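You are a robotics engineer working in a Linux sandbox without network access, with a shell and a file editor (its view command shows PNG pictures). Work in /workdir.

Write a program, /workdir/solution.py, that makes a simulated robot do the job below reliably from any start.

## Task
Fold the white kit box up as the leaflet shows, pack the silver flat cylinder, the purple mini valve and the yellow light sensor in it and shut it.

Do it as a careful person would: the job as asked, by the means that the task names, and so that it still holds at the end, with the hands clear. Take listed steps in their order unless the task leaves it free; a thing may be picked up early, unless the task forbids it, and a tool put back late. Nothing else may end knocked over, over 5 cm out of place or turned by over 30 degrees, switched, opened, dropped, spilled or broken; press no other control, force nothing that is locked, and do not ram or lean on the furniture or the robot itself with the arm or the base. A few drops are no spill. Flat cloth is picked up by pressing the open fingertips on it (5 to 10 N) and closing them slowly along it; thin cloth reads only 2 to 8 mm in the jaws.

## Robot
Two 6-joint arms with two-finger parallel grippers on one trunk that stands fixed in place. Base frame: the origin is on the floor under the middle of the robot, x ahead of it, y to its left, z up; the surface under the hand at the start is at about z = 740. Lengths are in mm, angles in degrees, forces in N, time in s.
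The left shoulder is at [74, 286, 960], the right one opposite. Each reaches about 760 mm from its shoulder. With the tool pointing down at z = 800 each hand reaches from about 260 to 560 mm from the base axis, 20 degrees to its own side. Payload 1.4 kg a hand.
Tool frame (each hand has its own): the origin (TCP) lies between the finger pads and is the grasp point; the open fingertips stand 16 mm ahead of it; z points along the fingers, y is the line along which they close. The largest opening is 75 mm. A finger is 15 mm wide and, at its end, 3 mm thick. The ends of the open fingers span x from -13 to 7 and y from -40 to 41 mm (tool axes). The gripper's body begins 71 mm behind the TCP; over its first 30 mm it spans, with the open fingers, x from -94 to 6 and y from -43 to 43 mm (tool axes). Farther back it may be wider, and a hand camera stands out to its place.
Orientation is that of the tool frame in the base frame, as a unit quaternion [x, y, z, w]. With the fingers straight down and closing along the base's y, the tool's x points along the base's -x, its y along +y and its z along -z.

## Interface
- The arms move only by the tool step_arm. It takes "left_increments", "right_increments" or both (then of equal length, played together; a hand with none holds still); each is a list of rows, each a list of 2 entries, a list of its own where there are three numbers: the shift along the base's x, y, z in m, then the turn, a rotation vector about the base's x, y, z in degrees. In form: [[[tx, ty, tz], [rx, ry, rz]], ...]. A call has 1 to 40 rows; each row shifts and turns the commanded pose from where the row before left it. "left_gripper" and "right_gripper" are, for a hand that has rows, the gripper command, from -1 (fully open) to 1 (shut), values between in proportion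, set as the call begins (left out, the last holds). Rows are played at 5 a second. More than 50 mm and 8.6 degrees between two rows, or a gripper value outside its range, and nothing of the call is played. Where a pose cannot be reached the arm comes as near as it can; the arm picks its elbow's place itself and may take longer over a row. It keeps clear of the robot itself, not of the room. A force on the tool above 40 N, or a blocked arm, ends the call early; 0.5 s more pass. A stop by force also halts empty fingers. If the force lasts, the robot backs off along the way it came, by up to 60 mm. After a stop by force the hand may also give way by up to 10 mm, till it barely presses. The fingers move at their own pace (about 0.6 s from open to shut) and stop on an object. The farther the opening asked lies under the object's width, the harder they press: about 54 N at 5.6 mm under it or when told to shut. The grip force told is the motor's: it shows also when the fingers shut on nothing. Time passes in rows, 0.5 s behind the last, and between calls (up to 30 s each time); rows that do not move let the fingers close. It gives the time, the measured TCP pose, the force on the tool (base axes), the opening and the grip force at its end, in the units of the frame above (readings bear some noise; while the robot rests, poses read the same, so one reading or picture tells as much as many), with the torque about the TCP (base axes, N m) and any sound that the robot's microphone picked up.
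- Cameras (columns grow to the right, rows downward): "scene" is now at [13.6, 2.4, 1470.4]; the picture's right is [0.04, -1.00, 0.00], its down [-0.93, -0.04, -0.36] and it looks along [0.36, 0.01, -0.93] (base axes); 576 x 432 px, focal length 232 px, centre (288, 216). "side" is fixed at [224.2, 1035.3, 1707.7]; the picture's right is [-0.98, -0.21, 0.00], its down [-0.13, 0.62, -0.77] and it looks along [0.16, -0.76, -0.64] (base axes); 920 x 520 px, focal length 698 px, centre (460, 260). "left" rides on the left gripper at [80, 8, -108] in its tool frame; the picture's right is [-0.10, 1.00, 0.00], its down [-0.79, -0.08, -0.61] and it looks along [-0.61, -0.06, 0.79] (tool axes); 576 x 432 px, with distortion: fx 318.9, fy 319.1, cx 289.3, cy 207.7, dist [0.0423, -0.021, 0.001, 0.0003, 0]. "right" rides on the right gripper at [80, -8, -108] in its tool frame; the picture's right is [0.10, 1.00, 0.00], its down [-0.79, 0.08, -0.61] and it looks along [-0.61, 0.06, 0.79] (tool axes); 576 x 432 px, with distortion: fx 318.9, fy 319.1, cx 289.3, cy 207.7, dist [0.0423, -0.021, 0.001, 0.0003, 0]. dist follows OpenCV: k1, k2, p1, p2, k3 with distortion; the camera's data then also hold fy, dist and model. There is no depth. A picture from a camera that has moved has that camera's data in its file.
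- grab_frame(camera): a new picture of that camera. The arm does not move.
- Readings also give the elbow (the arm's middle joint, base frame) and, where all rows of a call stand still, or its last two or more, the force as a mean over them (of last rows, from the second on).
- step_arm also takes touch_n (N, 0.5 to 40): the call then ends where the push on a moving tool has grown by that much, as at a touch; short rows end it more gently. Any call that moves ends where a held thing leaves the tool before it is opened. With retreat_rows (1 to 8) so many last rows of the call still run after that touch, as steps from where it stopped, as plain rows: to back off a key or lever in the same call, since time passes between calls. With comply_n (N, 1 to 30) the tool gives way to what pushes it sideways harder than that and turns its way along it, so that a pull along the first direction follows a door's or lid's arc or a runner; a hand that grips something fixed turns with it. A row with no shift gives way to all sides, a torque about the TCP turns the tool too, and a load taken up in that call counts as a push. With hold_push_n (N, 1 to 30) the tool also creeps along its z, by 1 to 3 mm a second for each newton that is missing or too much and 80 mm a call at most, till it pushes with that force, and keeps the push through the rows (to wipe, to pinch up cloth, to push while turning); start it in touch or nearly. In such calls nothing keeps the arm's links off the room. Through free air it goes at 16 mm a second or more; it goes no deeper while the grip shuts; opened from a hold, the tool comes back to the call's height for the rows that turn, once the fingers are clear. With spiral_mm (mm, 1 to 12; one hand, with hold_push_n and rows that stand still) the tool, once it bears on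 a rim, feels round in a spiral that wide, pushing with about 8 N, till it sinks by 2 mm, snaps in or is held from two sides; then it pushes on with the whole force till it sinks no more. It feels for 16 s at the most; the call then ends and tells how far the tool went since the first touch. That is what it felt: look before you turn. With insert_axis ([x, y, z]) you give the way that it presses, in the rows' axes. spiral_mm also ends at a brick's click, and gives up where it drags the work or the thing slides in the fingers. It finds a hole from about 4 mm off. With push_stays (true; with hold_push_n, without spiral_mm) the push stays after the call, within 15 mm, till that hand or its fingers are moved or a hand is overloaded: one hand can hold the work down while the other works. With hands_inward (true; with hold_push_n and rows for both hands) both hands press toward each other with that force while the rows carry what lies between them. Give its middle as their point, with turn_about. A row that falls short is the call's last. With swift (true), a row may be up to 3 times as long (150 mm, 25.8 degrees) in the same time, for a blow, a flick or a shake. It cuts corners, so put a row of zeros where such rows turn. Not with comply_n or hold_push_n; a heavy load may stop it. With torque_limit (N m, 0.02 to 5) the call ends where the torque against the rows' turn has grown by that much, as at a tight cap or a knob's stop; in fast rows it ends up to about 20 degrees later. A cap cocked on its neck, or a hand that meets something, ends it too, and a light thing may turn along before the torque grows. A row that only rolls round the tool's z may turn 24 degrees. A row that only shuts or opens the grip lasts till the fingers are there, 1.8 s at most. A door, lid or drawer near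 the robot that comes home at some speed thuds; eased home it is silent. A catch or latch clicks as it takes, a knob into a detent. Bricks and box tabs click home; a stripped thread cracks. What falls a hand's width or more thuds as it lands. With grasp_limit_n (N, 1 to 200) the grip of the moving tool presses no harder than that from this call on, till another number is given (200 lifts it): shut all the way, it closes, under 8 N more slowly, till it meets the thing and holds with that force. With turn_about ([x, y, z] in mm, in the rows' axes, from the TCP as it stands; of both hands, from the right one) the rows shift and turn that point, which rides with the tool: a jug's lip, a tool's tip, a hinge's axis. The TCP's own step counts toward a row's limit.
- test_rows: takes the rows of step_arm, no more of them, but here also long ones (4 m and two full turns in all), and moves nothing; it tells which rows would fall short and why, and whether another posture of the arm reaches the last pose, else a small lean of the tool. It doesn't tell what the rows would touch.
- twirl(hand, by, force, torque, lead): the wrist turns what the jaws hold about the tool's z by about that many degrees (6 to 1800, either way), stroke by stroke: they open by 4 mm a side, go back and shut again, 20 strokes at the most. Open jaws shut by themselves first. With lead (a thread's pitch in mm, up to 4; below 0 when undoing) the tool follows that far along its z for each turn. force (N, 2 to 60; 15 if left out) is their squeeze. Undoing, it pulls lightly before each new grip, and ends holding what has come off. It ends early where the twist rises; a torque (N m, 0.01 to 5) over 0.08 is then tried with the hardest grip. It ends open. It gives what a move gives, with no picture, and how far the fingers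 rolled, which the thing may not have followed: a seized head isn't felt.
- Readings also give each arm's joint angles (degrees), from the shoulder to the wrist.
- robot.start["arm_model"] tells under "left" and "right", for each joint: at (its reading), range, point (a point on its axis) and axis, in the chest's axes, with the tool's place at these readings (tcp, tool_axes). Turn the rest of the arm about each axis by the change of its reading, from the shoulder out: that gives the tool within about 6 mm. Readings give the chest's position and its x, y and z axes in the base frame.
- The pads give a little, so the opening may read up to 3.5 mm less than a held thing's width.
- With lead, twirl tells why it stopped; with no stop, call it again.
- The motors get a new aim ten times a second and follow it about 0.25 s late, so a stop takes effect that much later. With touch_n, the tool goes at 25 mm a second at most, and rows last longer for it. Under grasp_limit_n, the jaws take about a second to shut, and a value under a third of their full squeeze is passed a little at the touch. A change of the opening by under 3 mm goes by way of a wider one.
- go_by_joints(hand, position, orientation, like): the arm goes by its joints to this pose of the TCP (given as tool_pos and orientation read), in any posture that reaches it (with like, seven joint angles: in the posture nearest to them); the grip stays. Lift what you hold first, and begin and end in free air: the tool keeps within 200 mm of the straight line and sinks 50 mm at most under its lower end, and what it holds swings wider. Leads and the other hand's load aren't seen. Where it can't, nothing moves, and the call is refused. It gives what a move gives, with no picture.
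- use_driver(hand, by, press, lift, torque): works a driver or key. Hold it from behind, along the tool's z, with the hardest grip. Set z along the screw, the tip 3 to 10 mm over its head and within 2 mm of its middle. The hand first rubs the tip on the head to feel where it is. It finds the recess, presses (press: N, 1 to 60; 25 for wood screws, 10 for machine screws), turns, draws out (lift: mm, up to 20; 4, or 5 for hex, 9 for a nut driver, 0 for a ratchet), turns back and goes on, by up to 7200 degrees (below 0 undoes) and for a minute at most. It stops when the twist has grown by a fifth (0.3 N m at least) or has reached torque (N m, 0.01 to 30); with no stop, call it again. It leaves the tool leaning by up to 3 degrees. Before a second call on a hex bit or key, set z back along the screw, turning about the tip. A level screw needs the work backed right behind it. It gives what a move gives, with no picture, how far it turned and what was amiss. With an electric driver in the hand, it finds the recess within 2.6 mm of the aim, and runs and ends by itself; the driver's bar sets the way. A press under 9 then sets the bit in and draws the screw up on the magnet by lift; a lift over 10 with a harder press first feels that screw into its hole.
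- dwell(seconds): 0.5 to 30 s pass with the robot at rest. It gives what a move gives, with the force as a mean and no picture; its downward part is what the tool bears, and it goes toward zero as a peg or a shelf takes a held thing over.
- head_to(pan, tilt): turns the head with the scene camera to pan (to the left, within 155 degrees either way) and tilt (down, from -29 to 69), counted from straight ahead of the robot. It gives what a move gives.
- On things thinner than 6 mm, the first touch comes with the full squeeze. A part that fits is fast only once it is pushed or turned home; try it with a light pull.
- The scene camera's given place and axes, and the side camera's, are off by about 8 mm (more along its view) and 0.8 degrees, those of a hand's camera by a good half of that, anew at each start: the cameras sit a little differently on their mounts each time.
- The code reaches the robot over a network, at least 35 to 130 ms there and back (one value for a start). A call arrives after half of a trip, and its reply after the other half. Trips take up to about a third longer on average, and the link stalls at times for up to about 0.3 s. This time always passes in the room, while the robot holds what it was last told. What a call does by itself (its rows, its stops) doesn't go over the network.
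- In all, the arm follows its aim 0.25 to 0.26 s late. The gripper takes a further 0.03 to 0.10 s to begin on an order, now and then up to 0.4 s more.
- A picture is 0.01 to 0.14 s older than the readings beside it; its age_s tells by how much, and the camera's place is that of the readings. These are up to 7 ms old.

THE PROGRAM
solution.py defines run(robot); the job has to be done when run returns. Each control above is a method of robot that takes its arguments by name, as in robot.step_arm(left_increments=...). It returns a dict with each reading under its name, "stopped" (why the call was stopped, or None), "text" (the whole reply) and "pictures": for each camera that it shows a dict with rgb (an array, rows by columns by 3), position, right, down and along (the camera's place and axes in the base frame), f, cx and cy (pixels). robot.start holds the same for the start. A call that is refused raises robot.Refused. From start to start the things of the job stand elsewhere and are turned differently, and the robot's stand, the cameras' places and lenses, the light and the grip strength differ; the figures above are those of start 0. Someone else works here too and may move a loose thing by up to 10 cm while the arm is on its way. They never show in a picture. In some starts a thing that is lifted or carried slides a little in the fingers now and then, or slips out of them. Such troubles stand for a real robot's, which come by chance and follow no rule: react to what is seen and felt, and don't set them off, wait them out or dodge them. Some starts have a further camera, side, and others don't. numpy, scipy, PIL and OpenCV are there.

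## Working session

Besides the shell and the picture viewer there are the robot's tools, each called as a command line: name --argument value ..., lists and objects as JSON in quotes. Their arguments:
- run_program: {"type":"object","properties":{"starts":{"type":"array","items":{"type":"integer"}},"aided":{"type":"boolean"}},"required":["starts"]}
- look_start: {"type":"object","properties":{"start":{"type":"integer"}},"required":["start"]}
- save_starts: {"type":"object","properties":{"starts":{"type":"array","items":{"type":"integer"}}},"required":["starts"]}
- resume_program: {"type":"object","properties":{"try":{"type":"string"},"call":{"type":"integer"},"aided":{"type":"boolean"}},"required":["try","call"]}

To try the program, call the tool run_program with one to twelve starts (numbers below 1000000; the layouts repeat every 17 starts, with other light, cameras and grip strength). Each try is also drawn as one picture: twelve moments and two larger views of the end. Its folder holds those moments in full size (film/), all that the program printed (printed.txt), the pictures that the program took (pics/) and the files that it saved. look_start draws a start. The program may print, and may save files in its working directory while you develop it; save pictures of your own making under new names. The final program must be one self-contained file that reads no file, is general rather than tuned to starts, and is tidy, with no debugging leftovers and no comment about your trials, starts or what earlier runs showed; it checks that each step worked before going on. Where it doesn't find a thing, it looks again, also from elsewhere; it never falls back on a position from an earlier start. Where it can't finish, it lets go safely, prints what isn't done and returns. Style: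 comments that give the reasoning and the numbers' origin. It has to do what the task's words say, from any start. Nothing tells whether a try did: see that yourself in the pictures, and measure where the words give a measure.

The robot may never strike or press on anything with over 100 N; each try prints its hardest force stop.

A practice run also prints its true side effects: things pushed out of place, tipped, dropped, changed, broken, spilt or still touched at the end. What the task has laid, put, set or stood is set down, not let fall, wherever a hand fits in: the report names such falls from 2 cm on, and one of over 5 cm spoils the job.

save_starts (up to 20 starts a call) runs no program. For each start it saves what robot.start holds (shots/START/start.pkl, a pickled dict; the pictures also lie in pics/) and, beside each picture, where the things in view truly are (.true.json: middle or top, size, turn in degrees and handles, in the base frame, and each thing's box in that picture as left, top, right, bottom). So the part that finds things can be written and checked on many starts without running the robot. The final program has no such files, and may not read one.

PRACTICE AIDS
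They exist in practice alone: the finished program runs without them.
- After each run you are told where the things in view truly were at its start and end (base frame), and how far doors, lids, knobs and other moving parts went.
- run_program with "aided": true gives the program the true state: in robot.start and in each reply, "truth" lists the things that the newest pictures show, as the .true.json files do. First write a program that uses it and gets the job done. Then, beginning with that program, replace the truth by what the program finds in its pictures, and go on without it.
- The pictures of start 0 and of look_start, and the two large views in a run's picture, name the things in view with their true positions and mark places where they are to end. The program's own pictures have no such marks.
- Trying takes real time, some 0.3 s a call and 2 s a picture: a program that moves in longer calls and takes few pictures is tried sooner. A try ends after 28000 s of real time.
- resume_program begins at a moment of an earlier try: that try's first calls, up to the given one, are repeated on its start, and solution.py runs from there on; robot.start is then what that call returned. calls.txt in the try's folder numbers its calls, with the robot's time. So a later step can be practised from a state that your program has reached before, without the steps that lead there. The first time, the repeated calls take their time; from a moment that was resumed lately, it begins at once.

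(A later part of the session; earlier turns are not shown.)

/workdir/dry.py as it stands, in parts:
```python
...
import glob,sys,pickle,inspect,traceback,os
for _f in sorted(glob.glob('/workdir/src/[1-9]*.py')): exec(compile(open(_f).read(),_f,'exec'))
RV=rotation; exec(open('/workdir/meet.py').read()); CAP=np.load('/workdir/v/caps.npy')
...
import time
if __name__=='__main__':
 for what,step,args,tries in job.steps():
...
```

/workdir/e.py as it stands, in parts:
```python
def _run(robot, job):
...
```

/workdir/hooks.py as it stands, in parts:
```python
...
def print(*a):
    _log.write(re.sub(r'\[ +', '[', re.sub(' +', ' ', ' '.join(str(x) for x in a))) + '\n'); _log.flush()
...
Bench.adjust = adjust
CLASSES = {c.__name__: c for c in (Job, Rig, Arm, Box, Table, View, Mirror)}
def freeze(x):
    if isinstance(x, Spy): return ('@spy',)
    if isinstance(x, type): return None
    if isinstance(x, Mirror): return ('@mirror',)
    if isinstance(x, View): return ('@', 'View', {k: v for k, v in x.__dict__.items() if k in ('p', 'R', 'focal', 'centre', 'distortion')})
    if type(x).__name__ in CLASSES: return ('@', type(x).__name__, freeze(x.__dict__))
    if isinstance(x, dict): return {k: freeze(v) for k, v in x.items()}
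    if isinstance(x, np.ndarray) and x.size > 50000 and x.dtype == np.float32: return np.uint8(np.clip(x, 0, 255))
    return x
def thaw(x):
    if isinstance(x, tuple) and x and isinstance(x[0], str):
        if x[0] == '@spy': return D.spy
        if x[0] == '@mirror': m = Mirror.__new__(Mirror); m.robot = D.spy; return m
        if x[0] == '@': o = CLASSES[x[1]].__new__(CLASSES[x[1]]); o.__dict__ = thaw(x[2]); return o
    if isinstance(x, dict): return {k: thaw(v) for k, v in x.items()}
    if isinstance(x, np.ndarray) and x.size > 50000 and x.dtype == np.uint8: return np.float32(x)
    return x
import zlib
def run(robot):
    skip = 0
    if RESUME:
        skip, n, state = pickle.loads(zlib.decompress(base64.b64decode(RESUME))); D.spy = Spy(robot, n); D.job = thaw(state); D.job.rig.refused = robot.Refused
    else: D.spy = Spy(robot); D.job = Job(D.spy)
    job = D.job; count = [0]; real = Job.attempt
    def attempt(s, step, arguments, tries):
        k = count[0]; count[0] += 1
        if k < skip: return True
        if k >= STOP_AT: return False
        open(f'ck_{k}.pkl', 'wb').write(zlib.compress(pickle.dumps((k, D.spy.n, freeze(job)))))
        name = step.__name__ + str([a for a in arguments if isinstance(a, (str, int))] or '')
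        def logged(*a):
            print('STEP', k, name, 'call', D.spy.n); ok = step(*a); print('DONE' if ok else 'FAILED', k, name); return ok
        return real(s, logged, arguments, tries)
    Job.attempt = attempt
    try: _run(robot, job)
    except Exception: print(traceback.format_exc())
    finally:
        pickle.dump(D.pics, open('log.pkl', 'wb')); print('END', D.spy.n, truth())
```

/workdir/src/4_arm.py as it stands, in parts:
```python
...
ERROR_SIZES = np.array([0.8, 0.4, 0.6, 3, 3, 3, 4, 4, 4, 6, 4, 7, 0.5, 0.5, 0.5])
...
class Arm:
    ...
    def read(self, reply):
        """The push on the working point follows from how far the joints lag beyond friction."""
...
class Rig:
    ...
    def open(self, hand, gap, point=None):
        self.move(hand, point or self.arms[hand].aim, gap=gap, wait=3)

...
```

```bash
cd /workdir; cat t6.py | head -30; cat ed.py; cat > cal.py <<'EOF'
import os; os.environ['OMP_NUM_THREADS']='1'
import sys, glob, time, re
src = ''.join(open(f).read() for f in sorted(glob.glob('src/[1-9]*.py'))).replace('def run(robot):', 'def _run(robot):')
exec(src)
h = open('hooks.py').read()
import pickle, zlib
class D: spy = None
exec(h[h.index('CLASSES ='):h.index('import zlib')].replace('if isinstance(x, Spy): return', 'if 0: return'))
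np.set_printoptions(precision=1, suppress=True, linewidth=200)
def load(run, k):
    return thaw(pickle.loads(zlib.decompress(open(f'{run}/ck_{k}.pkl', 'rb').read()))[2])
def truth(run, k):
    t = None
    for l in open(run + '/log.txt'):
        if l.startswith(f'STEP {k} '): break
        m = re.findall(r'box=\(([-\d,]+)', l)
        if m: t = np.array([float(x) for x in m[-1].split(',')[:3]])
    return t
if __name__ == '__main__':
  for run in sorted(glob.glob('runs/063_start*')):
    for k in (2, 5):
        j = load(run, k); t = truth(run, k); arms = list(j.rig.arms.values()); n = len(ERROR_SIZES)
        def misfit(z):
            lies = z[2 * n:].reshape(-1, 3)
            return np.hstack([arm.misfit(errors, lies) for arm, errors in zip(arms, (z[:n], z[n:2 * n]))] + [((lies - j.rough_lies) / [12, 12, 1.5]).ravel()])
        z0 = np.hstack([a.errors for a in arms] + j.lies)
        t0 = time.time()
        r = least_squares(misfit, z0, x_scale=np.r_[ERROR_SIZES, ERROR_SIZES, [12, 12, 1.5] * len(j.lies)], method='lm')
        r2 = least_squares(misfit, r.x, x_scale=np.r_[ERROR_SIZES, ERROR_SIZES, [12, 12, 1.5] * len(j.lies)], loss='soft_l1', f_scale=2, max_nfev=10)
        print(run[-2:], k, 'rough', j.rough_lies[-1] - t, 'was', z0[-3:] - t, round((misfit(z0)**2).sum()), 'lm', r.x[-3:] - t, round(2 * r.cost), r.nfev, 'soft', r2.x[-3:] - t, f'{time.time() - t0:.1f}s')
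EOF
python3 cal.py
```

```text
from ov import *
exec(open('/workdir/src/4_arm.py').read()); exec(open('/workdir/src/5_bench.py').read())
L=load('062_start9')
def go(n,g,base):
    e=L[n]; v=view(e); b=Bench.__new__(Bench); b.box=Box(*e['box'][0],{**e['box'][1],**base}); b.scene=lambda:v
    class R: picture=staticmethod(lambda cam:v)
    b.rig=R; fits=[]; real=View.fit
    def fit(*a,**k): fits.append(real(v,*a,**k)); return fits[-1]
    v.fit=fit; t=time.time(); b.look(e['cam'],g); T=e['truth']
    print(n,e['cam'],(b.box.place-T['box'][:3]),{k:T.get(k) for k in g},'edge',b.box.local(b.box.spot('flap',[0,323.5,0])[0])[1:],'%.1fs'%(time.time()-t))
    for f in sorted(fits,key=lambda f:-f.support)[:4]: print('      ',[round(f.box.angle[k]) for k in g],len(f.hits),len(f.sought),round(f.support),f.box.place-T['box'][:3])
for n in (379,390,392,402): go(n,{'back':0,'lid':(0,4,8,13),'flap':0},{})
go(413,{'back':(0,20,30,40),'lid':(10,24),'flap':-17},{})
go(424,{'back':(0,20,30,40),'lid':(10,24),'flap':-17},{})
go(435,{'back':26,'lid':(24,12),'flap':-17,'wing+':range(0,100,22)},{})
go(449,{'back':26,'lid':(24,12),'flap':-17,'wing-':range(0,100,22)},{})
go(464,{'back':(15,25,35),'lid':(24,12),'flap':(52,)},{})
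go(464,{'back':(15,25,35),'lid':(24,12),'flap':(52,20,-17)},{})
def sub(path, pairs):
    s=open(path).read()
    for a,b in pairs:
        assert s.count(a)==1, (path, a, s.count(a))
        s=s.replace(a,b)
    open(path,'w').write(s)
def between(path, a, b, new):
    s=open(path).read(); assert s.count(a)==1,(a,s.count(a)); i=s.index(a); j=s.index(b,i)
    open(path,'w').write(s[:i]+new+s[j:])
17 2 rough [-3.9  2.9  0.5] was [-3.9  3.5 -1.5] 1556 lm [-3.1  3.3 -0.8] 32 5 soft [-3.2  3.3 -0.7] 1.1s
17 5 rough [-3.   3.1 -2. ] was [-0.3  3.2 -0.1] 149 lm [-0.1  3.3 -0. ] 148 4 soft [-0.3  3.2 -0.1] 2.6s
18 2 rough [-21.7 -12.6  -0.4] was [-18.3  -9.3  -1.1] 321 lm [-3.   1.5 -0.8] 36 5 soft [-2.6  1.7 -0.8] 1.2s
18 5 rough [-16.9 -10.   -1.2] was [-4.6 -0.4 -0.3] 160 lm [-4.8 -0.7 -0.3] 159 4 soft [-4.6 -0.4 -0.3] 2.9s
19 2 rough [-13.3  -2.6   0.6] was [-11.6  -2.6  -1.9] 1627 lm [-5.1  0.3 -1.7] 35 5 soft [-5.2  0.2 -1.9] 0.9s
19 5 rough [-11.1  -1.8  -1.3] was [-2.1  0.3  0.4] 185 lm [-1.8  0.5  0.5] 184 4 soft [-2.1  0.3  0.4] 1.7s
20 2 rough [17.3  6.1 -0.1] was [ 5.3 -1.1 -1. ] 360 lm [ 1.6 -2.4 -0.8] 50 5 soft [ 1.3 -2.4 -0.8] 0.6s
20 5 rough [ 4.2 -0.  -1.2] was [-0.4 -4.  -0.9] 183 lm [-0.2 -4.1 -0.9] 182 4 soft [-0.4 -4.  -0.9] 1.6s
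21 2 rough [ 5.6 -2.1  0.2] was [ 3.9 -3.2  0.6] 363 lm [-1.3 -2.5 -0.7] 36 5 soft [-1.2 -2.6 -0.7] 0.6s
21 5 rough [ 5.  -2.5  1.2] was [-1.1 -3.  -0.1] 176 lm [-1.  -3.2 -0.1] 174 4 soft [-1.1 -3.  -0.1] 2.2s
22 2 rough [-2.4  2.3 -0.1] was [-3.3 -3.1  0.7] 2718 lm [-3.1 -0.7 -0.1] 70 5 soft [-3.2 -0.5 -0.2] 0.6s
22 5 rough [-4.1 -4.   0.5] was [-2.5 -1.5 -0.2] 258 lm [-2.4 -2.  -0.2] 255 4 soft [-2.5 -1.5 -0.2] 1.6s
23 2 rough [ -1.3 -10.3  -0.8] was [-3.7 -8.2  0.4] 466 lm [-4.1 -1.1 -0.5] 49 5 soft [-4.  -1.1 -0.5] 0.6s
23 5 rough [-3.3 -7.9  0.6] was [-2.6 -1.7 -0.1] 159 lm [-2.4 -1.5 -0.1] 159 4 soft [-2.6 -1.7 -0.1] 1.6s
24 2 rough [23.2  1.1 -0.4] was [21.3  1.   1. ] 1739 lm [ 1.8  0.5 -0.6] 38 5 soft [ 1.3  0.5 -0.6] 0.7s
24 5 rough [21.   2.4  0.9] was [ 1.   1.6 -0.4] 135 lm [ 1.4  1.6 -0.4] 135 4 soft [ 1.   1.6 -0.4] 1.6s
25 2 rough [-11.   -3.9  -0.5] was [-3.7 -3.8 -2.1] 78 lm [-3.6 -2.3 -1.4] 40 4 soft [-3.5 -2.3 -1.3] 0.5s
25 5 rough [-7.1  0.7 -1.8] was [-3.3 -2.   0.1] 150 lm [-3.2 -2.1  0.1] 149 3 soft [-3.3 -2.   0.1] 1.4s
27 2 rough [-1.8 10.5  0.3] was [-1.5  9.9  2.2] 848 lm [-2.3  4.9  0.4] 41 5 soft [-2.3  4.9  0.4] 0.6s
27 5 rough [-1.1  9.8  1.8] was [-0.5  3.5 -0.1] 155 lm [-0.4  3.4 -0.1] 154 4 soft [-0.5  3.5 -0.1] 1.6s
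31 2 rough [10.9  9.1  0.2] was [0.6 1.3 0.4] 67 lm [ 0.2  0.9 -0.2] 47 4 soft [ 0.1  1.  -0.2] 0.6s
31 5 rough [2.3 1.8 0.8] was [0.4 1.2 0.3] 208 lm [0.5 1.4 0.3] 206 4 soft [0.4 1.2 0.3] 1.6s
33 2 rough [ 8.8  5.2 -0.2] was [7.  4.1 0.2] 429 lm [-0.2  1.2  0.1] 48 5 soft [-0.2  1.2  0. ] 0.6s
33 5 rough [5.5 3.3 0.1] was [-1.1  0.7 -0.3] 168 lm [-1.   0.7 -0.3] 167 4 soft [-1.1  0.7 -0.3] 1.6s
```

```bash
cd /workdir; for s in 27 33; do echo == $s; awk -v a=5 -v b=5 '/^STEP/{on=($2>=a && $2<=b)} on' runs/063_start$s/log.txt | cut -c1-150 | sed 's/loosen_side/ls/' | head -48; done
```

```text
== 27
STEP 5 ls[-1] call 133
 134 ls/pin:1549 l[-107 9 89] e[0 4 -1] F[0 -2 -3] g0 
 135 ls/pin:1549 l[-108 7 12] e[-1 2 -2] F[0 -1 0] g0 
 136 ls/pin:1549 l[-108 7 11] e[-1 2 -3] F[-1 1 3] g0 
 137 ls/pin:1549 l[-106 6 14] e[1 1 0] F[-1 0 2] g0 
 138 ls/pin:1549 l[-111 4 5] e[-4 -1 2] F[1 0 -18] g0 box=(369,-75,-2,1)
 139 ls/over_side:1550 r[153 -24 87] e[4 -4 2] F[0 1 -1] g56 
 140 LOOK right d [1.1 -0. 0. ] err [0.6 3.5 -0.1] side+=0(0) 248/249 
 141 ls:1560 r[152 -23 25] e[2 -3 3] F[0 1 -2] g56 
 142 ls:1561 r[152 -23 21] e[2 -3 -1] F[0 1 -2] g56 
 143 ls:1561 r[150 -22 22] e[0 -2 0] F[0 1 -2] g56 
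 144 ls:1561 r[150 -22 23] e[0 -2 1] F[0 1 -1] g56 
 145 ls:1564 r[147 -22 1] e[-1 -2 1] F[0 1 -5] g56 
 146 ls:1565 r[139 -21 2] e[0 -1 2] F[-6 0 -4] g56 
 147 ls:1568 r[138 -22 17] e[0 0 -3] F[-6 1 0] g56 box=(369,-75,-2,7,'tilt',4) side-=4
 148 ls:1569 r[37 -31 135] e[-48 -9 -13] F[0 0 -2] g56 box=(369,-75,-2,2) side-=0
 149 ls:1570 r[113 -16 23] e[-24 5 -5] F[0 0 -1] g56 
 150 ls:1572 r[117 -129 108] e[-3 1 -2] F[0 0 1] g56 
 151 ls/rise:1573 l[-108 7 78] e[0 2 -2] F[0 -1 -1] g0 box=(369,-75,-2,1) side-=3
 152 ls/travel:1574 l[-108 5 92] e[0 0 2] F[0 -1 0] g0 
 153 ls/travel:1574 l[0 162 110] e[0 2 0] F[0 0 0] g0 
 154 ls/over_side:1575 r[-147 -45 88] e[2 0 3] F[0 1 -4] g56 
 155 LOOK right d [-1.2 -0.2 -0.2] err [-0.6 3.3 -0.2] side-=2(3) 248/249 
 156 ls/travel:1576 r[-147 -46 92] e[1 -1 2] F[0 0 -1] g56 
 157 ls/travel:1576 r[-1 -151 109] e[-1 -1 -1] F[0 0 0] g56 
FAILED 5 ls[-1]
STEP 5 ls[-1] call 157
 158 ls/pin:1549 l[-108 9 88] e[-1 4 -2] F[0 -1 -1] g0 
 159 ls/pin:1549 l[-108 7 13] e[-1 2 -1] F[0 -1 -2] g0 
 160 ls/pin:1549 l[-106 8 13] e[1 3 -1] F[0 -3 -5] g0 
 161 ls/pin:1549 l[-106 6 13] e[1 1 -1] F[0 -2 -3] g0 
 162 ls/pin:1549 l[-107 6 13] e[0 1 -1] F[-1 0 -1] g0 
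 163 ls/pin:1549 l[-113 7 4] e[-6 2 1] F[1 -1 -19] g0 box=(369,-75,-2,3,'tilt',1) side-=1
 164 ls/over_side:1550 r[150 -24 86] e[1 -4 1] F[0 1 -1] g56 
 165 LOOK right d [0.7 0.6 0.1] err [0.1 3.9 -0.2] side+=3(1) 245/250 
 166 ls:1560 r[152 -23 25] e[2 -3 3] F[0 1 -2] g56 
 167 ls:1561 r[152 -22 22] e[2 -2 0] F[0 1 -1] g56 
 168 ls:1561 r[149 -23 19] e[-1 -3 -3] F[0 1 -1] g56 
 169 ls:1561 r[152 -20 25] e[2 0 3] F[0 1 -2] g56 
 170 ls:1564 r[147 -21 1] e[-1 -1 1] F[0 0 -4] g56 
 171 ls:1565 r[139 -21 2] e[0 -1 2] F[-6 0 -4] g56 
 172 ls:1568 r[137 -22 20] e[-1 -1 -1] F[-6 1 0] g56 box=(369,-75,-2,10,'tilt',6) side-=6 back=2
 173 ls:1569 r[80 -24 145] e[-5 -3 -4] F[-5 1 -3] g56 box=(347,-75,-3,61,'tilt',40) side-=40 side+=6 back=12 front=2 wing-=5
 174 ls:1570 r[134 -23 30] e[-3 -1 2] F[-1 0 -3] g56 box=(368,-75,-3,18,'tilt',11) side-=11 side+=2 back=2
 175 ls:1572 r[119 -128 108] e[-1 2 -2] F[0 0 0] g56 box=(368,-75,-3,15,'tilt',8) side-=8 wing-=2
 176 ls/rise:1573 l[-108 6 79] e[-1 1 -1] F[0 0 0] g0 box=(369,-76,-3,2) side-=12 back=0
 177 ls/travel:1574 l[-108 6 90] e[0 1 0] F[0 0 1] g0 
 178 ls/travel:1574 l[-1 162 110] e[-1 2 0] F[0 -1 0] g0 
== 33
STEP 5 ls[-1] call 154
 155 ls/pin:1549 l[-107 10 87] e[0 5 -3] F[0 -1 -2] g0 
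 156 ls/pin:1549 l[-107 10 13] e[0 5 -1] F[0 -1 -2] g0 
 157 ls/pin:1549 l[-107 7 13] e[0 2 -1] F[0 -2 -3] g0 
 158 ls/pin:1549 l[-105 4 14] e[2 -1 0] F[0 -2 -3] g0 
 159 ls/pin:1549 l[-107 9 12] e[0 4 -2] F[0 -1 -1] g0 
 160 ls/pin:1549 l[-110 9 4] e[-3 4 1] F[1 -1 -19] g0 box=(363,-68,0,1)
 161 ls/over_side:1550 r[150 -22 87] e[1 -2 2] F[0 0 0] g56 
 162 LOOK right d [1.1 1.1 0.1] err [0. 1.8 -0.2] side+=1(0) 249/249 
 163 ls:1560 r[150 -22 24] e[0 -2 2] F[0 1 0] g56 
 164 ls:1561 r[149 -23 19] e[-1 -3 -3] F[-1 0 0] g56 
 165 ls:1561 r[150 -21 18] e[0 -1 -4] F[-1 0 1] g56 
 166 ls:1561 r[150 -24 21] e[0 -4 -1] F[0 0 3] g56 
 167 ls:1564 r[147 -20 2] e[-1 0 2] F[0 0 -3] g56 
 168 ls:1565 r[139 -21 3] e[0 -1 3] F[-6 0 -2] g56 
 169 ls:1568 r[138 -22 19] e[0 -1 -1] F[-6 0 2] g56 box=(363,-68,0,8,'tilt',4) side-=4
 170 ls:1569 r[35 -30 136] e[-49 -8 -13] F[0 0 1] g56 box=(363,-68,-1,4,'tilt',2) side-=2
 171 ls:1570 r[113 -19 24] e[-24 3 -4] F[0 0 0] g56 
 172 ls:1572 r[118 -127 107] e[-2 3 -3] F[0 -1 2] g56 
 173 ls/rise:1573 l[-108 7 79] e[0 3 -1] F[0 0 1] g0 box=(363,-68,-1,1) side-=5
 174 ls/travel:1574 l[-108 6 90] e[0 2 0] F[0 0 1] g0 
 175 ls/travel:1574 l[0 161 110] e[0 1 0] F[0 -1 -1] g0 
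 176 ls/over_side:1575 r[-150 -44 88] e[-1 1 3] F[0 0 -2] g56 
 177 LOOK right d [-1.1 -0.1 -0.2] err [-1.1 1.7 0.7] side-=5(5) 233/233 
 178 ls/travel:1576 r[-149 -44 92] e[-1 1 2] F[0 0 1] g56 
 179 ls/travel:1576 r[-3 -149 108] e[-3 1 -2] F[1 0 3] g56 
FAILED 5 ls[-1]
STEP 5 ls[-1] call 179
 180 ls/pin:1549 l[-108 9 89] e[-1 4 -1] F[0 -1 -1] g0 
 181 ls/pin:1549 l[-108 9 14] e[-1 4 0] F[0 -1 -3] g0 
 182 ls/pin:1549 l[-107 7 12] e[0 2 -2] F[0 -1 -3] g0 
 183 ls/pin:1549 l[-109 4 15] e[-2 -1 1] F[1 -1 -1] g0 
 184 ls/pin:1549 l[-107 4 15] e[0 -1 1] F[1 -1 -2] g0 
 185 ls/pin:1549 l[-111 4 4] e[-4 -1 1] F[0 1 -15] g0 box=(363,-68,-1,5,'tilt',2) side-=2
 186 ls/over_side:1550 r[148 -21 86] e[-1 -1 1] F[-1 0 2] g56 
 187 LOOK right d [1.2 1.3 0.3] err [0.1 3. 0.9] side+=5(0) 221/250 
 188 ls:1560 r[150 -21 24] e[0 -1 2] F[0 0 0] g56 
 189 ls:1561 r[147 -23 15] e[-3 -3 -7] F[0 0 1] g56 
 190 ls:1561 r[149 -22 21] e[-1 -2 -1] F[-1 0 2] g56 
 191 ls:1561 r[149 -21 20] e[-1 -1 -2] F[-1 0 3] g56 
 192 ls:1564 r[148 -20 2] e[0 0 2] F[-1 0 -3] g56 box=(363,-68,-1,4,'tilt',2)
 193 ls:1565 r[138 -21 2] e[-1 -1 2] F[-7 0 -1] g56 box=(363,-68,-1,4,'tilt',1)
 194 ls:1568 r[137 -22 20] e[0 -1 0] F[-6 0 1] g56 box=(363,-68,-1,11,'tilt',6) side-=6 back=2
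 195 ls:1569 r[81 -24 144] e[-3 -3 -4] F[-6 0 0] g56 box=(341,-69,-1,60,'tilt',40) side-=39 side+=6 back=12 front=2 wing-=5
 196 ls:1570 r[135 -22 29] e[-2 -1 1] F[-2 0 -1] g56 box=(362,-69,-1,15,'tilt',9) side-=9 side+=1 back=2 wing-=2
 197 ls:1572 r[119 -128 108] e[-1 2 -2] F[0 0 2] g56 box=(362,-69,-1,15,'tilt',8)
 198 ls/rise:1573 l[-109 6 81] e[-1 2 1] F[0 0 1] g0 box=(363,-69,-1,2) side-=12 back=0
 199 ls/travel:1574 l[-110 5 90] e[-2 1 0] F[0 1 2] g0 
```

```bash
cd /workdir; for s in 21 27 24; do echo == $s; awk -v a=15 -v b=15 '/^STEP/{on=($2>=a && $2<=b)} on' runs/063_start$s/log.txt | cut -c1-170 | sed 's/roll_front/rf/' | head -40; done
```

```text
== 21
STEP 15 rf call 298
 299 rf/look_at_front:1765 r[-11 -167 131] e[-1 -2 1] F[0 1 0] g55 
 300 LOOK right d [1.6 -0.4 -0.2] err [3.9 -1.2 -0.4] front=41(44) inner=1(1) top=42(40) 189/243 
 301 rf/travel:1780 r[-12 -139 109] e[-2 1 -1] F[0 0 0] g55 
 302 rf:1781 r[-12 -138 75] e[-2 0 0] F[0 0 -1] g55 
 303 rf:1782 r[-14 -49 74] e[-4 -2 -2] F[1 1 -2] g55 inner=3 top=57 front=89
 304 rf:1784 r[-14 -40 48] e[-4 -1 -2] F[0 -1 -4] g55 top=86 inner=10 front=91 front_ear+=97 side+=89
 305 rf:1790 r[-13 -88 35] e[-3 -3 0] F[0 0 -5] g44 inner=18 top=98 front=89 front_ear-=91 front_ear+=92 side-=90 side+=91
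 306 rf:1790 r[-12 -86 12] e[-2 -1 -8] F[0 0 -5] g30 box=(361,-57,-1,1) inner=52
 307 rf:1790 r[-12 -86 3] e[-2 -1 -7] F[0 0 -3] g30 inner=55
 308 rf:1794 r[-13 -86 6] e[-3 -1 -4] F[0 0 2] g9 box=(361,-56,-1,2) inner=110 top=71 front_ear+=90 side+=88
 309 rf:1795 r[-13 -88 12] e[-3 0 0] F[0 0 0] g30 box=(361,-56,-1,1)
 310 rf:1803 r[-13 -80 24] e[-3 0 0] F[0 0 1] g20 inner=108
 311 rf:1804 r[-12 -79 25] e[-2 1 1] F[1 0 2] g20 
 312 rf:1804 r[-11 -80 24] e[-1 0 0] F[0 0 -1] g20 
 313 rf:1805 r[-11 -80 24] e[-1 0 0] F[0 0 0] g9 inner=110
 314 rf:1807 r[-11 -81 23] e[-1 -1 9] F[0 1 -17] g9 inner=106 top=74
 315 rf:1808 r[-11 -80 24] e[0 1 1] F[0 0 -1] g9 
 316 rf:1803 r[-10 -80 27] e[0 0 3] F[0 0 -1] g20 inner=104
 317 rf:1804 r[-12 -81 25] e[-2 -1 1] F[0 1 -3] g20 top=76
 318 rf:1804 r[-11 -80 23] e[-1 0 -1] F[0 1 -2] g20 
 319 rf:1805 r[-13 -80 21] e[-3 0 -3] F[0 0 0] g9 
 320 rf:1807 r[-13 -81 21] e[-3 -1 7] F[0 1 -26] g9 
 321 rf:1808 r[-12 -80 22] e[1 1 1] F[-1 0 0] g9 
 322 rf:1811 r[-14 -81 22] e[-1 0 2] F[0 0 1] g24 inner=102
 323 rf/rise:1812 r[-15 -82 100] e[-2 -1 0] F[0 0 1] g24 
FAILED 15 rf
STEP 15 rf call 323
 324 rf/look_at_front:1765 r[-13 -82 118] e[-1 -1 3] F[0 1 0] g24 
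 325 rf/look_at_front:1765 r[-12 -166 131] e[-2 -1 1] F[0 0 1] g55 
 326 LOOK right d [-4.5 -1.8 -0.2] err [-0.6 -4. -1.7] front=96(90) inner=99(102) top=80(77) 111/191 
 327 rf/travel:1799 r[-12 -77 85] e[-2 1 0] F[-1 0 -3] g31 
 328 rf:1803 r[-12 -80 24] e[-2 0 0] F[0 0 -1] g20 
 329 rf:1804 r[-12 -80 22] e[-2 0 -2] F[1 0 0] g20 
 330 rf:1804 r[-10 -78 24] e[0 2 0] F[1 0 0] g20 
 331 rf:1804 r[-14 -81 23] e[-4 -1 -1] F[1 -1 2] g20 
 332 rf:1805 r[-14 -78 23] e[-4 2 -1] F[1 -1 2] g9 top=78
 333 rf:1807 r[-15 -79 22] e[-5 1 8] F[0 0 -18] g9 inner=100 top=80 NOTE ['heard: click, click']
 334 rf:1808 r[-16 -78 23] e[-1 1 1] F[0 0 1] g9 
 335 rf:1811 r[-18 -79 24] e[-3 0 1] F[0 0 1] g24 
== 27
STEP 15 rf call 347
 348 rf/look_at_front:1765 r[-11 -165 131] e[-1 0 1] F[1 0 0] g55 
 349 LOOK right d [0.8 -0.4 -0. ] err [-1. 2. -0.4] front=45(44) inner=-1(1) top=41(41) 160/187 
 350 rf/travel:1780 r[-10 -139 112] e[0 -1 -1] F[0 1 -2] g55 
 351 rf:1781 r[-10 -137 77] e[0 -2 -1] F[0 1 -3] g55 
 352 rf:1782 r[-12 -49 75] e[-2 -1 -2] F[0 2 -3] g55 inner=3 top=58 front=86
 353 rf:1784 r[-13 -40 48] e[-3 -1 -1] F[0 -1 -6] g55 top=90 inner=10 front_ear-=89 side+=89
 354 rf:1790 r[-11 -88 37] e[-1 -3 2] F[0 1 -8] g44 inner=30 top=88 front_ear+=90 side-=90
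 355 rf:1790 r[-11 -83 11] e[-1 2 -9] F[0 0 -5] g30 inner=53 front=90 top=98
 356 rf:1790 r[-11 -83 3] e[-1 2 -7] F[0 -1 -5] g30 inner=56
 357 rf:1794 r[-10 -83 5] e[0 2 -5] F[0 0 1] g8 box=(368,-74,-2,2) inner=110 top=70
 358 rf:1795 r[-10 -86 11] e[0 2 -1] F[0 0 0] g29 box=(368,-74,-2,1)
 359 rf:1803 r[-12 -80 24] e[-2 0 0] F[0 0 0] g20 
 360 rf:1805 r[-12 -76 25] e[-2 4 1] F[1 -1 2] g9 box=(368,-74,-2,2)
 361 rf:1807 r[-12 -78 24] e[-2 2 10] F[0 0 -20] g9 box=(368,-74,-2,1)
 362 rf:1808 r[-12 -77 25] e[0 1 1] F[0 0 1] g9 
 363 rf:1803 r[-10 -78 25] e[0 2 1] F[0 0 -2] g20 inner=108
 364 rf:1804 r[-8 -79 24] e[2 1 0] F[0 0 -2] g20 
 365 rf:1804 r[-10 -80 23] e[0 0 -1] F[0 0 -1] g20 
 366 rf:1805 r[-10 -76 23] e[0 4 -1] F[0 -1 -2] g9 inner=110
 367 rf:1807 r[-11 -77 22] e[-1 3 8] F[0 0 -27] g9 
 368 rf:1808 r[-11 -77 23] e[0 0 1] F[0 0 1] g9 
 369 rf:1811 r[-10 -77 23] e[1 -1 0] F[0 0 4] g23 inner=108
 370 rf/rise:1812 r[-12 -78 100] e[-1 -1 0] F[0 0 0] g23 
FAILED 15 rf
STEP 15 rf call 370
 371 rf/look_at_front:1765 r[-8 -77 117] e[2 0 2] F[0 1 -2] g23 
 372 rf/look_at_front:1765 r[-10 -167 132] e[0 -2 2] F[0 1 -1] g55 
 373 LOOK right d [0.8 2.9 -0.4] err [-0.1 4.9 -0.7] front=86(90) inner=99(108) top=80(70) 125/148 
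 374 rf/travel:1799 r[-9 -79 84] e[1 -1 -1] F[-1 0 -6] g30 
 375 rf:1803 r[-11 -80 25] e[-1 0 1] F[0 0 -3] g20 
 376 rf:1805 r[-10 -81 24] e[0 -1 0] F[-1 0 -6] g9 inner=110
 377 rf:1807 r[-10 -81 24] e[0 -1 10] F[-1 0 -23] g9 top=77 inner=103
 378 rf:1808 r[-11 -81 24] e[-1 0 0] F[1 0 1] g9 box=(368,-74,-2,2) back=1
 379 rf:1803 r[-10 -81 25] e[0 -1 1] F[0 0 -2] g20 box=(368,-74,-2,1) inner=101
 380 rf:1805 r[-10 -82 25] e[0 -2 1] F[0 0 -2] g9 
 381 rf:1807 r[-10 -81 13] e[0 -1 -1] F[0 0 -21] g9 inner=96 top=84 NOTE ['heard: click, click']
 382 rf:1808 r[-10 -81 12] e[0 0 0] F[0 -1 -1] g9 
 383 rf:1811 r[-14 -83 12] e[-4 -2 -1] F[0 0 -1] g24 
 384 rf/rise:1812 r[-12 -82 99] e[-2 -1 -1] F[0 0 1] g24 
== 24
STEP 15 rf call 298
 299 rf/look_at_front:1765 r[-9 -166 130] e[1 -1 0] F[0 1 -1] g55 
 300 LOOK right d [1.6 -1. -0.2] err [3.1 1.3 -0.9] front=42(43) inner=1(0) top=42(42) 165/200 
 301 rf/travel:1780 r[-10 -140 110] e[0 0 -1] F[0 0 -1] g55 
 302 rf:1781 r[-10 -138 75] e[0 0 -1] F[0 0 -2] g55 
 303 rf:1782 r[-10 -46 72] e[0 0 -4] F[0 1 -2] g55 inner=4 top=60 front=88
 304 rf:1784 r[-9 -38 46] e[1 1 -3] F[0 -1 -4] g55 top=89 inner=10 front=90 front_ear+=96 side+=90
 305 rf:1790 r[-10 -86 34] e[0 -1 -1] F[0 0 -7] g44 inner=20 top=97 front=88 front_ear-=91 front_ear+=92
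 306 rf:1790 r[-8 -85 11] e[2 0 -9] F[0 0 -7] g30 inner=54 front=90
 307 rf:1790 r[-8 -84 3] e[2 1 -7] F[0 0 -6] g30 
 308 rf:1794 r[-7 -84 4] e[3 1 -6] F[0 0 0] g8 inner=110 top=70 front_ear+=90 side+=88
 309 rf:1795 r[-11 -86 10] e[-1 2 -2] F[0 0 0] g30 inner=108
 310 rf:1803 r[-8 -79 23] e[2 1 -1] F[0 0 -1] g20 
 311 rf:1804 r[-10 -81 25] e[0 -1 1] F[0 0 0] g20 
 312 rf:1805 r[-10 -78 25] e[0 2 1] F[0 -1 -1] g9 inner=110
 313 rf:1807 r[-10 -80 25] e[0 0 11] F[-1 1 -19] g9 top=78 inner=102
 314 rf:1808 r[-10 -78 23] e[0 2 -2] F[1 0 5] g9 
 315 rf:1803 r[-10 -78 24] e[0 2 0] F[1 0 1] g20 inner=100
 316 rf:1804 r[-9 -80 24] e[1 0 0] F[0 0 -1] g20 
 317 rf:1805 r[-9 -79 24] e[1 1 0] F[0 0 0] g9 
 318 rf:1807 r[-11 -81 24] e[-1 -1 10] F[0 0 -27] g9 top=80 NOTE ['heard: click, click']
 319 rf:1808 r[-10 -79 24] e[1 2 0] F[0 0 2] g9 
 320 rf:1811 r[-8 -79 26] e[3 2 2] F[0 0 0] g24 
 321 rf/rise:1812 r[-11 -80 98] e[0 1 -2] F[0 0 1] g24 
DONE 15 rf
```

```bash
cd /workdir; for s in 21 22 24; do ./sm 063_start$s 18 | cut -c1-330; done; awk -v a=25 -v b=25 '/^STEP/{on=($2>=a && $2<=b)} on' runs/063_start22/log.txt | cut -c1-170; grep -B3 -A3 "joint 4" runs/063_start24/log.txt | cut -c1-330 | head -14
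```

```text
== 063_start21
18 raise_lid@364 |380s [0,-5,0]back=40(43) flap=-22(-21) lid=17(None) 287/451
19 fold_wing[1]@380 |392s [1,-4,0]back=40(42) flap=-19(-21) lid=17(None) wing+=94(None) 285/448
20 fold_wing[-1]@392 |405s back=39(43) flap=-19(-22) lid=16(None) wing-=86(None) 288/432
21 fold_flap@405 |418s back=26(30) flap=59(None) lid=19(14) 388/588
22 pack[purple mini valve]@418 v421(3,-3,-2) v423(0,-4,-2) v440(0,-8,1)
23 pack[yellow light sensor]@440 s443(4,-8,-6) s445(3,-11,0) s460(-1,-1,1)
24 pack[silver flat cylinder]@460 c463(-12,1,-5) c465(-11,-2,-2) c484(2,-7,0)
25 shut@484 |485s [0,-4,0]back=21(29) flap=55(None) lid=23(None) 374/559 |526s [3,-8,0]back=88(None) flap=95(None) lid=82(None) 218/398 FAILED
25 shut@526 |527s [3,-8,0]back=90(None) flap=95(None) lid=84(None) 221/391 |570s [3,-7,0]back=89(None) flap=90(None) lid=95(None) 193/350
  END 570 {'box': (411, -100, 17, 1), 'cylinder': (451, -89, -72, 12), 'valve': (368, -112, 107, 12), 'sensor': (403, -94, 101, 12)}
== 063_start22
18 raise_lid@365 |379s back=42(42) flap=-19(-20) lid=14(None) 318/459
19 fold_wing[1]@379 |390s back=40(41) flap=-17(-21) lid=14(None) wing+=92(None) 306/456
20 fold_wing[-1]@390 |403s back=40(43) flap=-18(-21) lid=13(None) wing-=89(None) 305/477
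21 fold_flap@403 |417s back=21(27) flap=52(None) lid=21(13) 373/543
22 pack[purple mini valve]@417 v420(-6,0,2) v422(-4,-4,-1) v442(-2,-0,-3)
23 pack[yellow light sensor]@442 s445(-3,5,-8) s448(-3,5,-2) s464(-6,10,0)
24 pack[silver flat cylinder]@464 c467(-8,-3,6) c469(-10,-2,0) c486(-3,-1,1)
25 shut@486 |489s back=20(None) flap=53(None) lid=20(None) 398/606 |528s [1,-4,0]back=90(None) flap=90(None) lid=90(None) 176/347
  END 528 {'box': (409, -97, 17, 1), 'cylinder': (366, -105, -73, 12), 'valve': (450, -85, 108, 12), 'sensor': (414, -105, -78, 12)}
== 063_start24
18 raise_lid@348 |362s back=43(42) flap=-18(-20) lid=13(None) 291/448
19 fold_wing[1]@362 |375s back=42(43) flap=-17(-21) lid=13(None) wing+=93(None) 278/451
20 fold_wing[-1]@375 |388s back=40(43) flap=-19(-21) lid=14(None) wing-=90(None) 290/472
21 fold_flap@388 |403s back=25(28) flap=53(None) lid=16(13) 339/536
22 pack[purple mini valve]@403 v406(1,-2,3) v409(2,1,0) v427(0,4,-3)
23 pack[yellow light sensor]@427
   428 pack/locate:1455 r[28 -6 199] e[4 -2 -4] F[-1 1 6] g75 NOTE ['right hand out of reach, approached as far as the arm can: row 9 (row 9: joint 4 at its end (1 is at the shoulder); short by 4.0 mm and 0.0 degrees)']
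  Beginning the step anew: an arm fell short of its pose.
   430 let_go:2135 r[27 -6 201] e[0 -1 -14] F[-2 1 10] g75 NOTE ['right hand out of reach, approached as far as the arm can: row 2 (row 2: joint 4 at its end (1 is at the shoulder); short by 5.0 mm and 0.0 degrees)']
  Beginning the step anew: an arm fell short of its pose.
   432 let_go:2135 r[27 -4 206] e[1 1 -11] F[-3 -1 0] g75 NOTE ['right hand out of reach, approached as far as the arm can: row 2 (row 2: joint 4 at its end (1 is at the shoulder); short by 5.0 mm and 0.0 degrees)']
  Beginning the step anew: an arm fell short of its pose.
23 pack[yellow light sensor]@435 s436(3,-6,4) s438(3,-5,1) s455(-1,12,1)
24 pack[silver flat cylinder]@455 c458(-8,3,1) c460(-7,5,-5) c480(-2,3,2)
25 shut@480 |483s back=25(None) flap=53(None) lid=16(None) 400/630 |519s back=92(None) flap=90(None) lid=90(None) 124/303
  END 519 {'box': (400, -101, 18, 1), 'cylinder': (358, -128, -71, 12), 'valve': (442, -89, 108, 12), 'sensor': (407, -105, -74, 12)}
STEP 25 shut call 486
 487 shut/push_lid:2008 l[-54 56 197] e[3 4 -4] F[-1 0 1] g75 
 488 shut/push_lid:2008 l[-84 730 233] e[-1 -4 3] F[0 0 -2] g75 
 489 LOOK scene d [-0.6 -0.6 -0.2] err [-1. -2.1 -0.8] back=20(None) flap=53(None) lid=20(None) 398/606 
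 490 shut/push_lid:2008 r[-12 -77 87] e[-2 -3 -3] F[0 1 0] g0 
 491 shut/push_lid:2008 r[-11 -77 61] e[-1 -3 -1] F[0 2 -1] g0 
 492 shut/push_lid:2008 r[-10 -75 61] e[0 -1 -1] F[0 1 0] g0 
 493 shut/push_lid:2008 r[-10 -74 65] e[0 0 3] F[1 1 -1] g0 
 494 shut/push_lid:2008 r[-11 -74 61] e[-1 0 -1] F[0 0 0] g0 
 495 shut/push_lid:2008 r[-12 -73 53] e[-2 1 2] F[0 1 -12] g0 
 496 shut/push_lid:2008 l[5 331 160] e[-5 1 -5] F[0 -1 1] g0 
 497 shut/push_lid:2008 l[10 225 78] e[0 2 3] F[1 -3 1] g0 
 498 shut/push_lid:2008 l[11 223 76] e[1 0 1] F[0 -2 0] g0 
 499 shut/push_lid:2008 l[11 51 125] e[1 -4 5] F[0 -2 -2] g0 lid=24 back=90
 500 shut/push_lid:2008 l[11 18 100] e[1 -2 2] F[0 -1 -3] g0 lid=52
 501 shut/push_lid:2008 r[-10 -130 121] e[0 4 0] F[0 -1 1] g0 
 502 shut/push_lid:2008 l[10 13 90] e[0 -1 0] F[0 -1 -3] g0 lid=61
 503 shut:2016 r[0 -107 161] e[0 -2 1] F[0 0 0] g60 
 504 shut:2017 r[0 -99 125] e[0 2 0] F[0 0 -2] g60 
 505 shut:2019 r[-2 -97 101] e[-2 2 -1] F[0 0 -1] g60 lid=65
 506 shut:2023 l[-2 122 88] e[-2 2 -2] F[0 0 1] g0 
 507 shut:2025 l[-2 125 48] e[-2 5 -2] F[0 -2 -2] g50 
 508 shut:2027 l[-2 100 15] e[-2 4 -1] F[0 -1 0] g50 
 509 shut:2028 l[1 97 15] e[1 1 -1] F[0 -2 -2] g50 
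 510 shut:2027 l[-1 90 11] e[-1 2 0] F[0 0 0] g50 
 511 shut:2028 l[3 85 13] e[3 -3 2] F[0 1 0] g50 
 512 shut:2028 l[-1 91 10] e[-1 3 -1] F[-1 2 2] g50 
 513 shut:2028 l[-1 91 9] e[-1 3 -2] F[-1 0 -1] g50 
 514 shut:2029 l[-3 90 7] e[-3 2 0] F[1 -4 -18] g50 
 515 shut:2032 r[-1 -84 89] e[-1 -1 0] F[0 1 -2] g60 valve=(450,-85,108,12) back=87 lid=71
 516 shut:2033 r[-2 -53 82] e[-2 6 -2] F[0 8 -2] g61 box=(408,-96,18,1) cylinder=(365,-104,-73,12) valve=(450,-83,108,12) sensor=(413,-104,-78,12) back=85 flap=114 lid=74
 517 shut:2038 r[-2 -58 61] e[-2 5 2] F[0 9 -4] g61 box=(408,-95,18,1) cylinder=(365,-103,-73,12) valve=(449,-83,108,12) lid=81
 518 shut:2044 r[-2 3 68] e[0 2 -3] F[0 -1 -1] g75 sensor=(413,-103,-78,12) flap=92
 519 shut:2046 r[-2 3 67] e[-1 1 -3] F[0 0 -3] g75 lid=83
 520 shut:2048 r[-2 -1 48] e[0 -3 -3] F[0 1 -6] g75 back=88 flap=86 lid=94
 521 shut/rise:2051 r[-4 2 117] e[-3 0 -3] F[0 0 1] g75 
 522 shut/rise:2052 l[1 90 119] e[1 2 -1] F[0 0 1] g50 box=(409,-97,17,1) cylinder=(366,-105,-73,12) valve=(450,-85,108,12) sensor=(414,-105,-78,12)
 523 shut/park:2054 l[2 92 132] e[2 0 2] F[0 1 1] g50 
 524 shut/park:2054 l[-86 734 231] e[-1 -1 1] F[0 0 0] g75 side+=90
 525 shut/park:2054 r[-2 -37 129] e[-2 -1 -1] F[0 0 1] g75 
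 526 shut/park:2054 r[-424 -365 230] e[3 1 0] F[0 0 0] g75 
 528 LOOK scene d [2.2 -1. -0.6] err [1.2 -4.1 -0.3] back=90(None) flap=90(None) lid=90(None) 176/347 
DONE 25 shut
END 528 {'box': (409, -97, 17, 1), 'cylinder': (366, -105, -73, 12), 'valve': (450, -85, 108, 12), 'sensor': (414, -105, -78, 12)}
 427 PART purple mini valve [441.4 -84. 105. ] (441, -88, 108, 12)
DONE 22 pack['purple mini valve']
STEP 23 pack['yellow light sensor'] call 427
 428 pack/locate:1455 r[28 -6 199] e[4 -2 -4] F[-1 1 6] g75 NOTE ['right hand out of reach, approached as far as the arm can: row 9 (row 9: joint 4 at its end (1 is at the shoulder); short by 4.0 mm and 0.0 degrees)']
Beginning the step anew: an arm fell short of its pose.
 429 let_go:2133 r[27 -5 200] e[0 0 0] F[0 0 0] g75 
 430 let_go:2135 r[27 -6 201] e[0 -1 -14] F[-2 1 10] g75 NOTE ['right hand out of reach, approached as far as the arm can: row 2 (row 2: joint 4 at its end (1 is at the shoulder); short by 5.0 mm and 0.0 degrees)']
Beginning the step anew: an arm fell short of its pose.
 431 let_go:2133 r[26 -5 202] e[0 0 0] F[0 0 0] g75 
 432 let_go:2135 r[27 -4 206] e[1 1 -11] F[-3 -1 0] g75 NOTE ['right hand out of reach, approached as far as the arm can: row 2 (row 2: joint 4 at its end (1 is at the shoulder); short by 5.0 mm and 0.0 degrees)']
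Beginning the step anew: an arm fell short of its pose.
 434 let_go/park:2136 r[-425 -364 229] e[-1 0 -1] F[0 0 1] g75 
STEP 23 pack['yellow light sensor'] call 435
```

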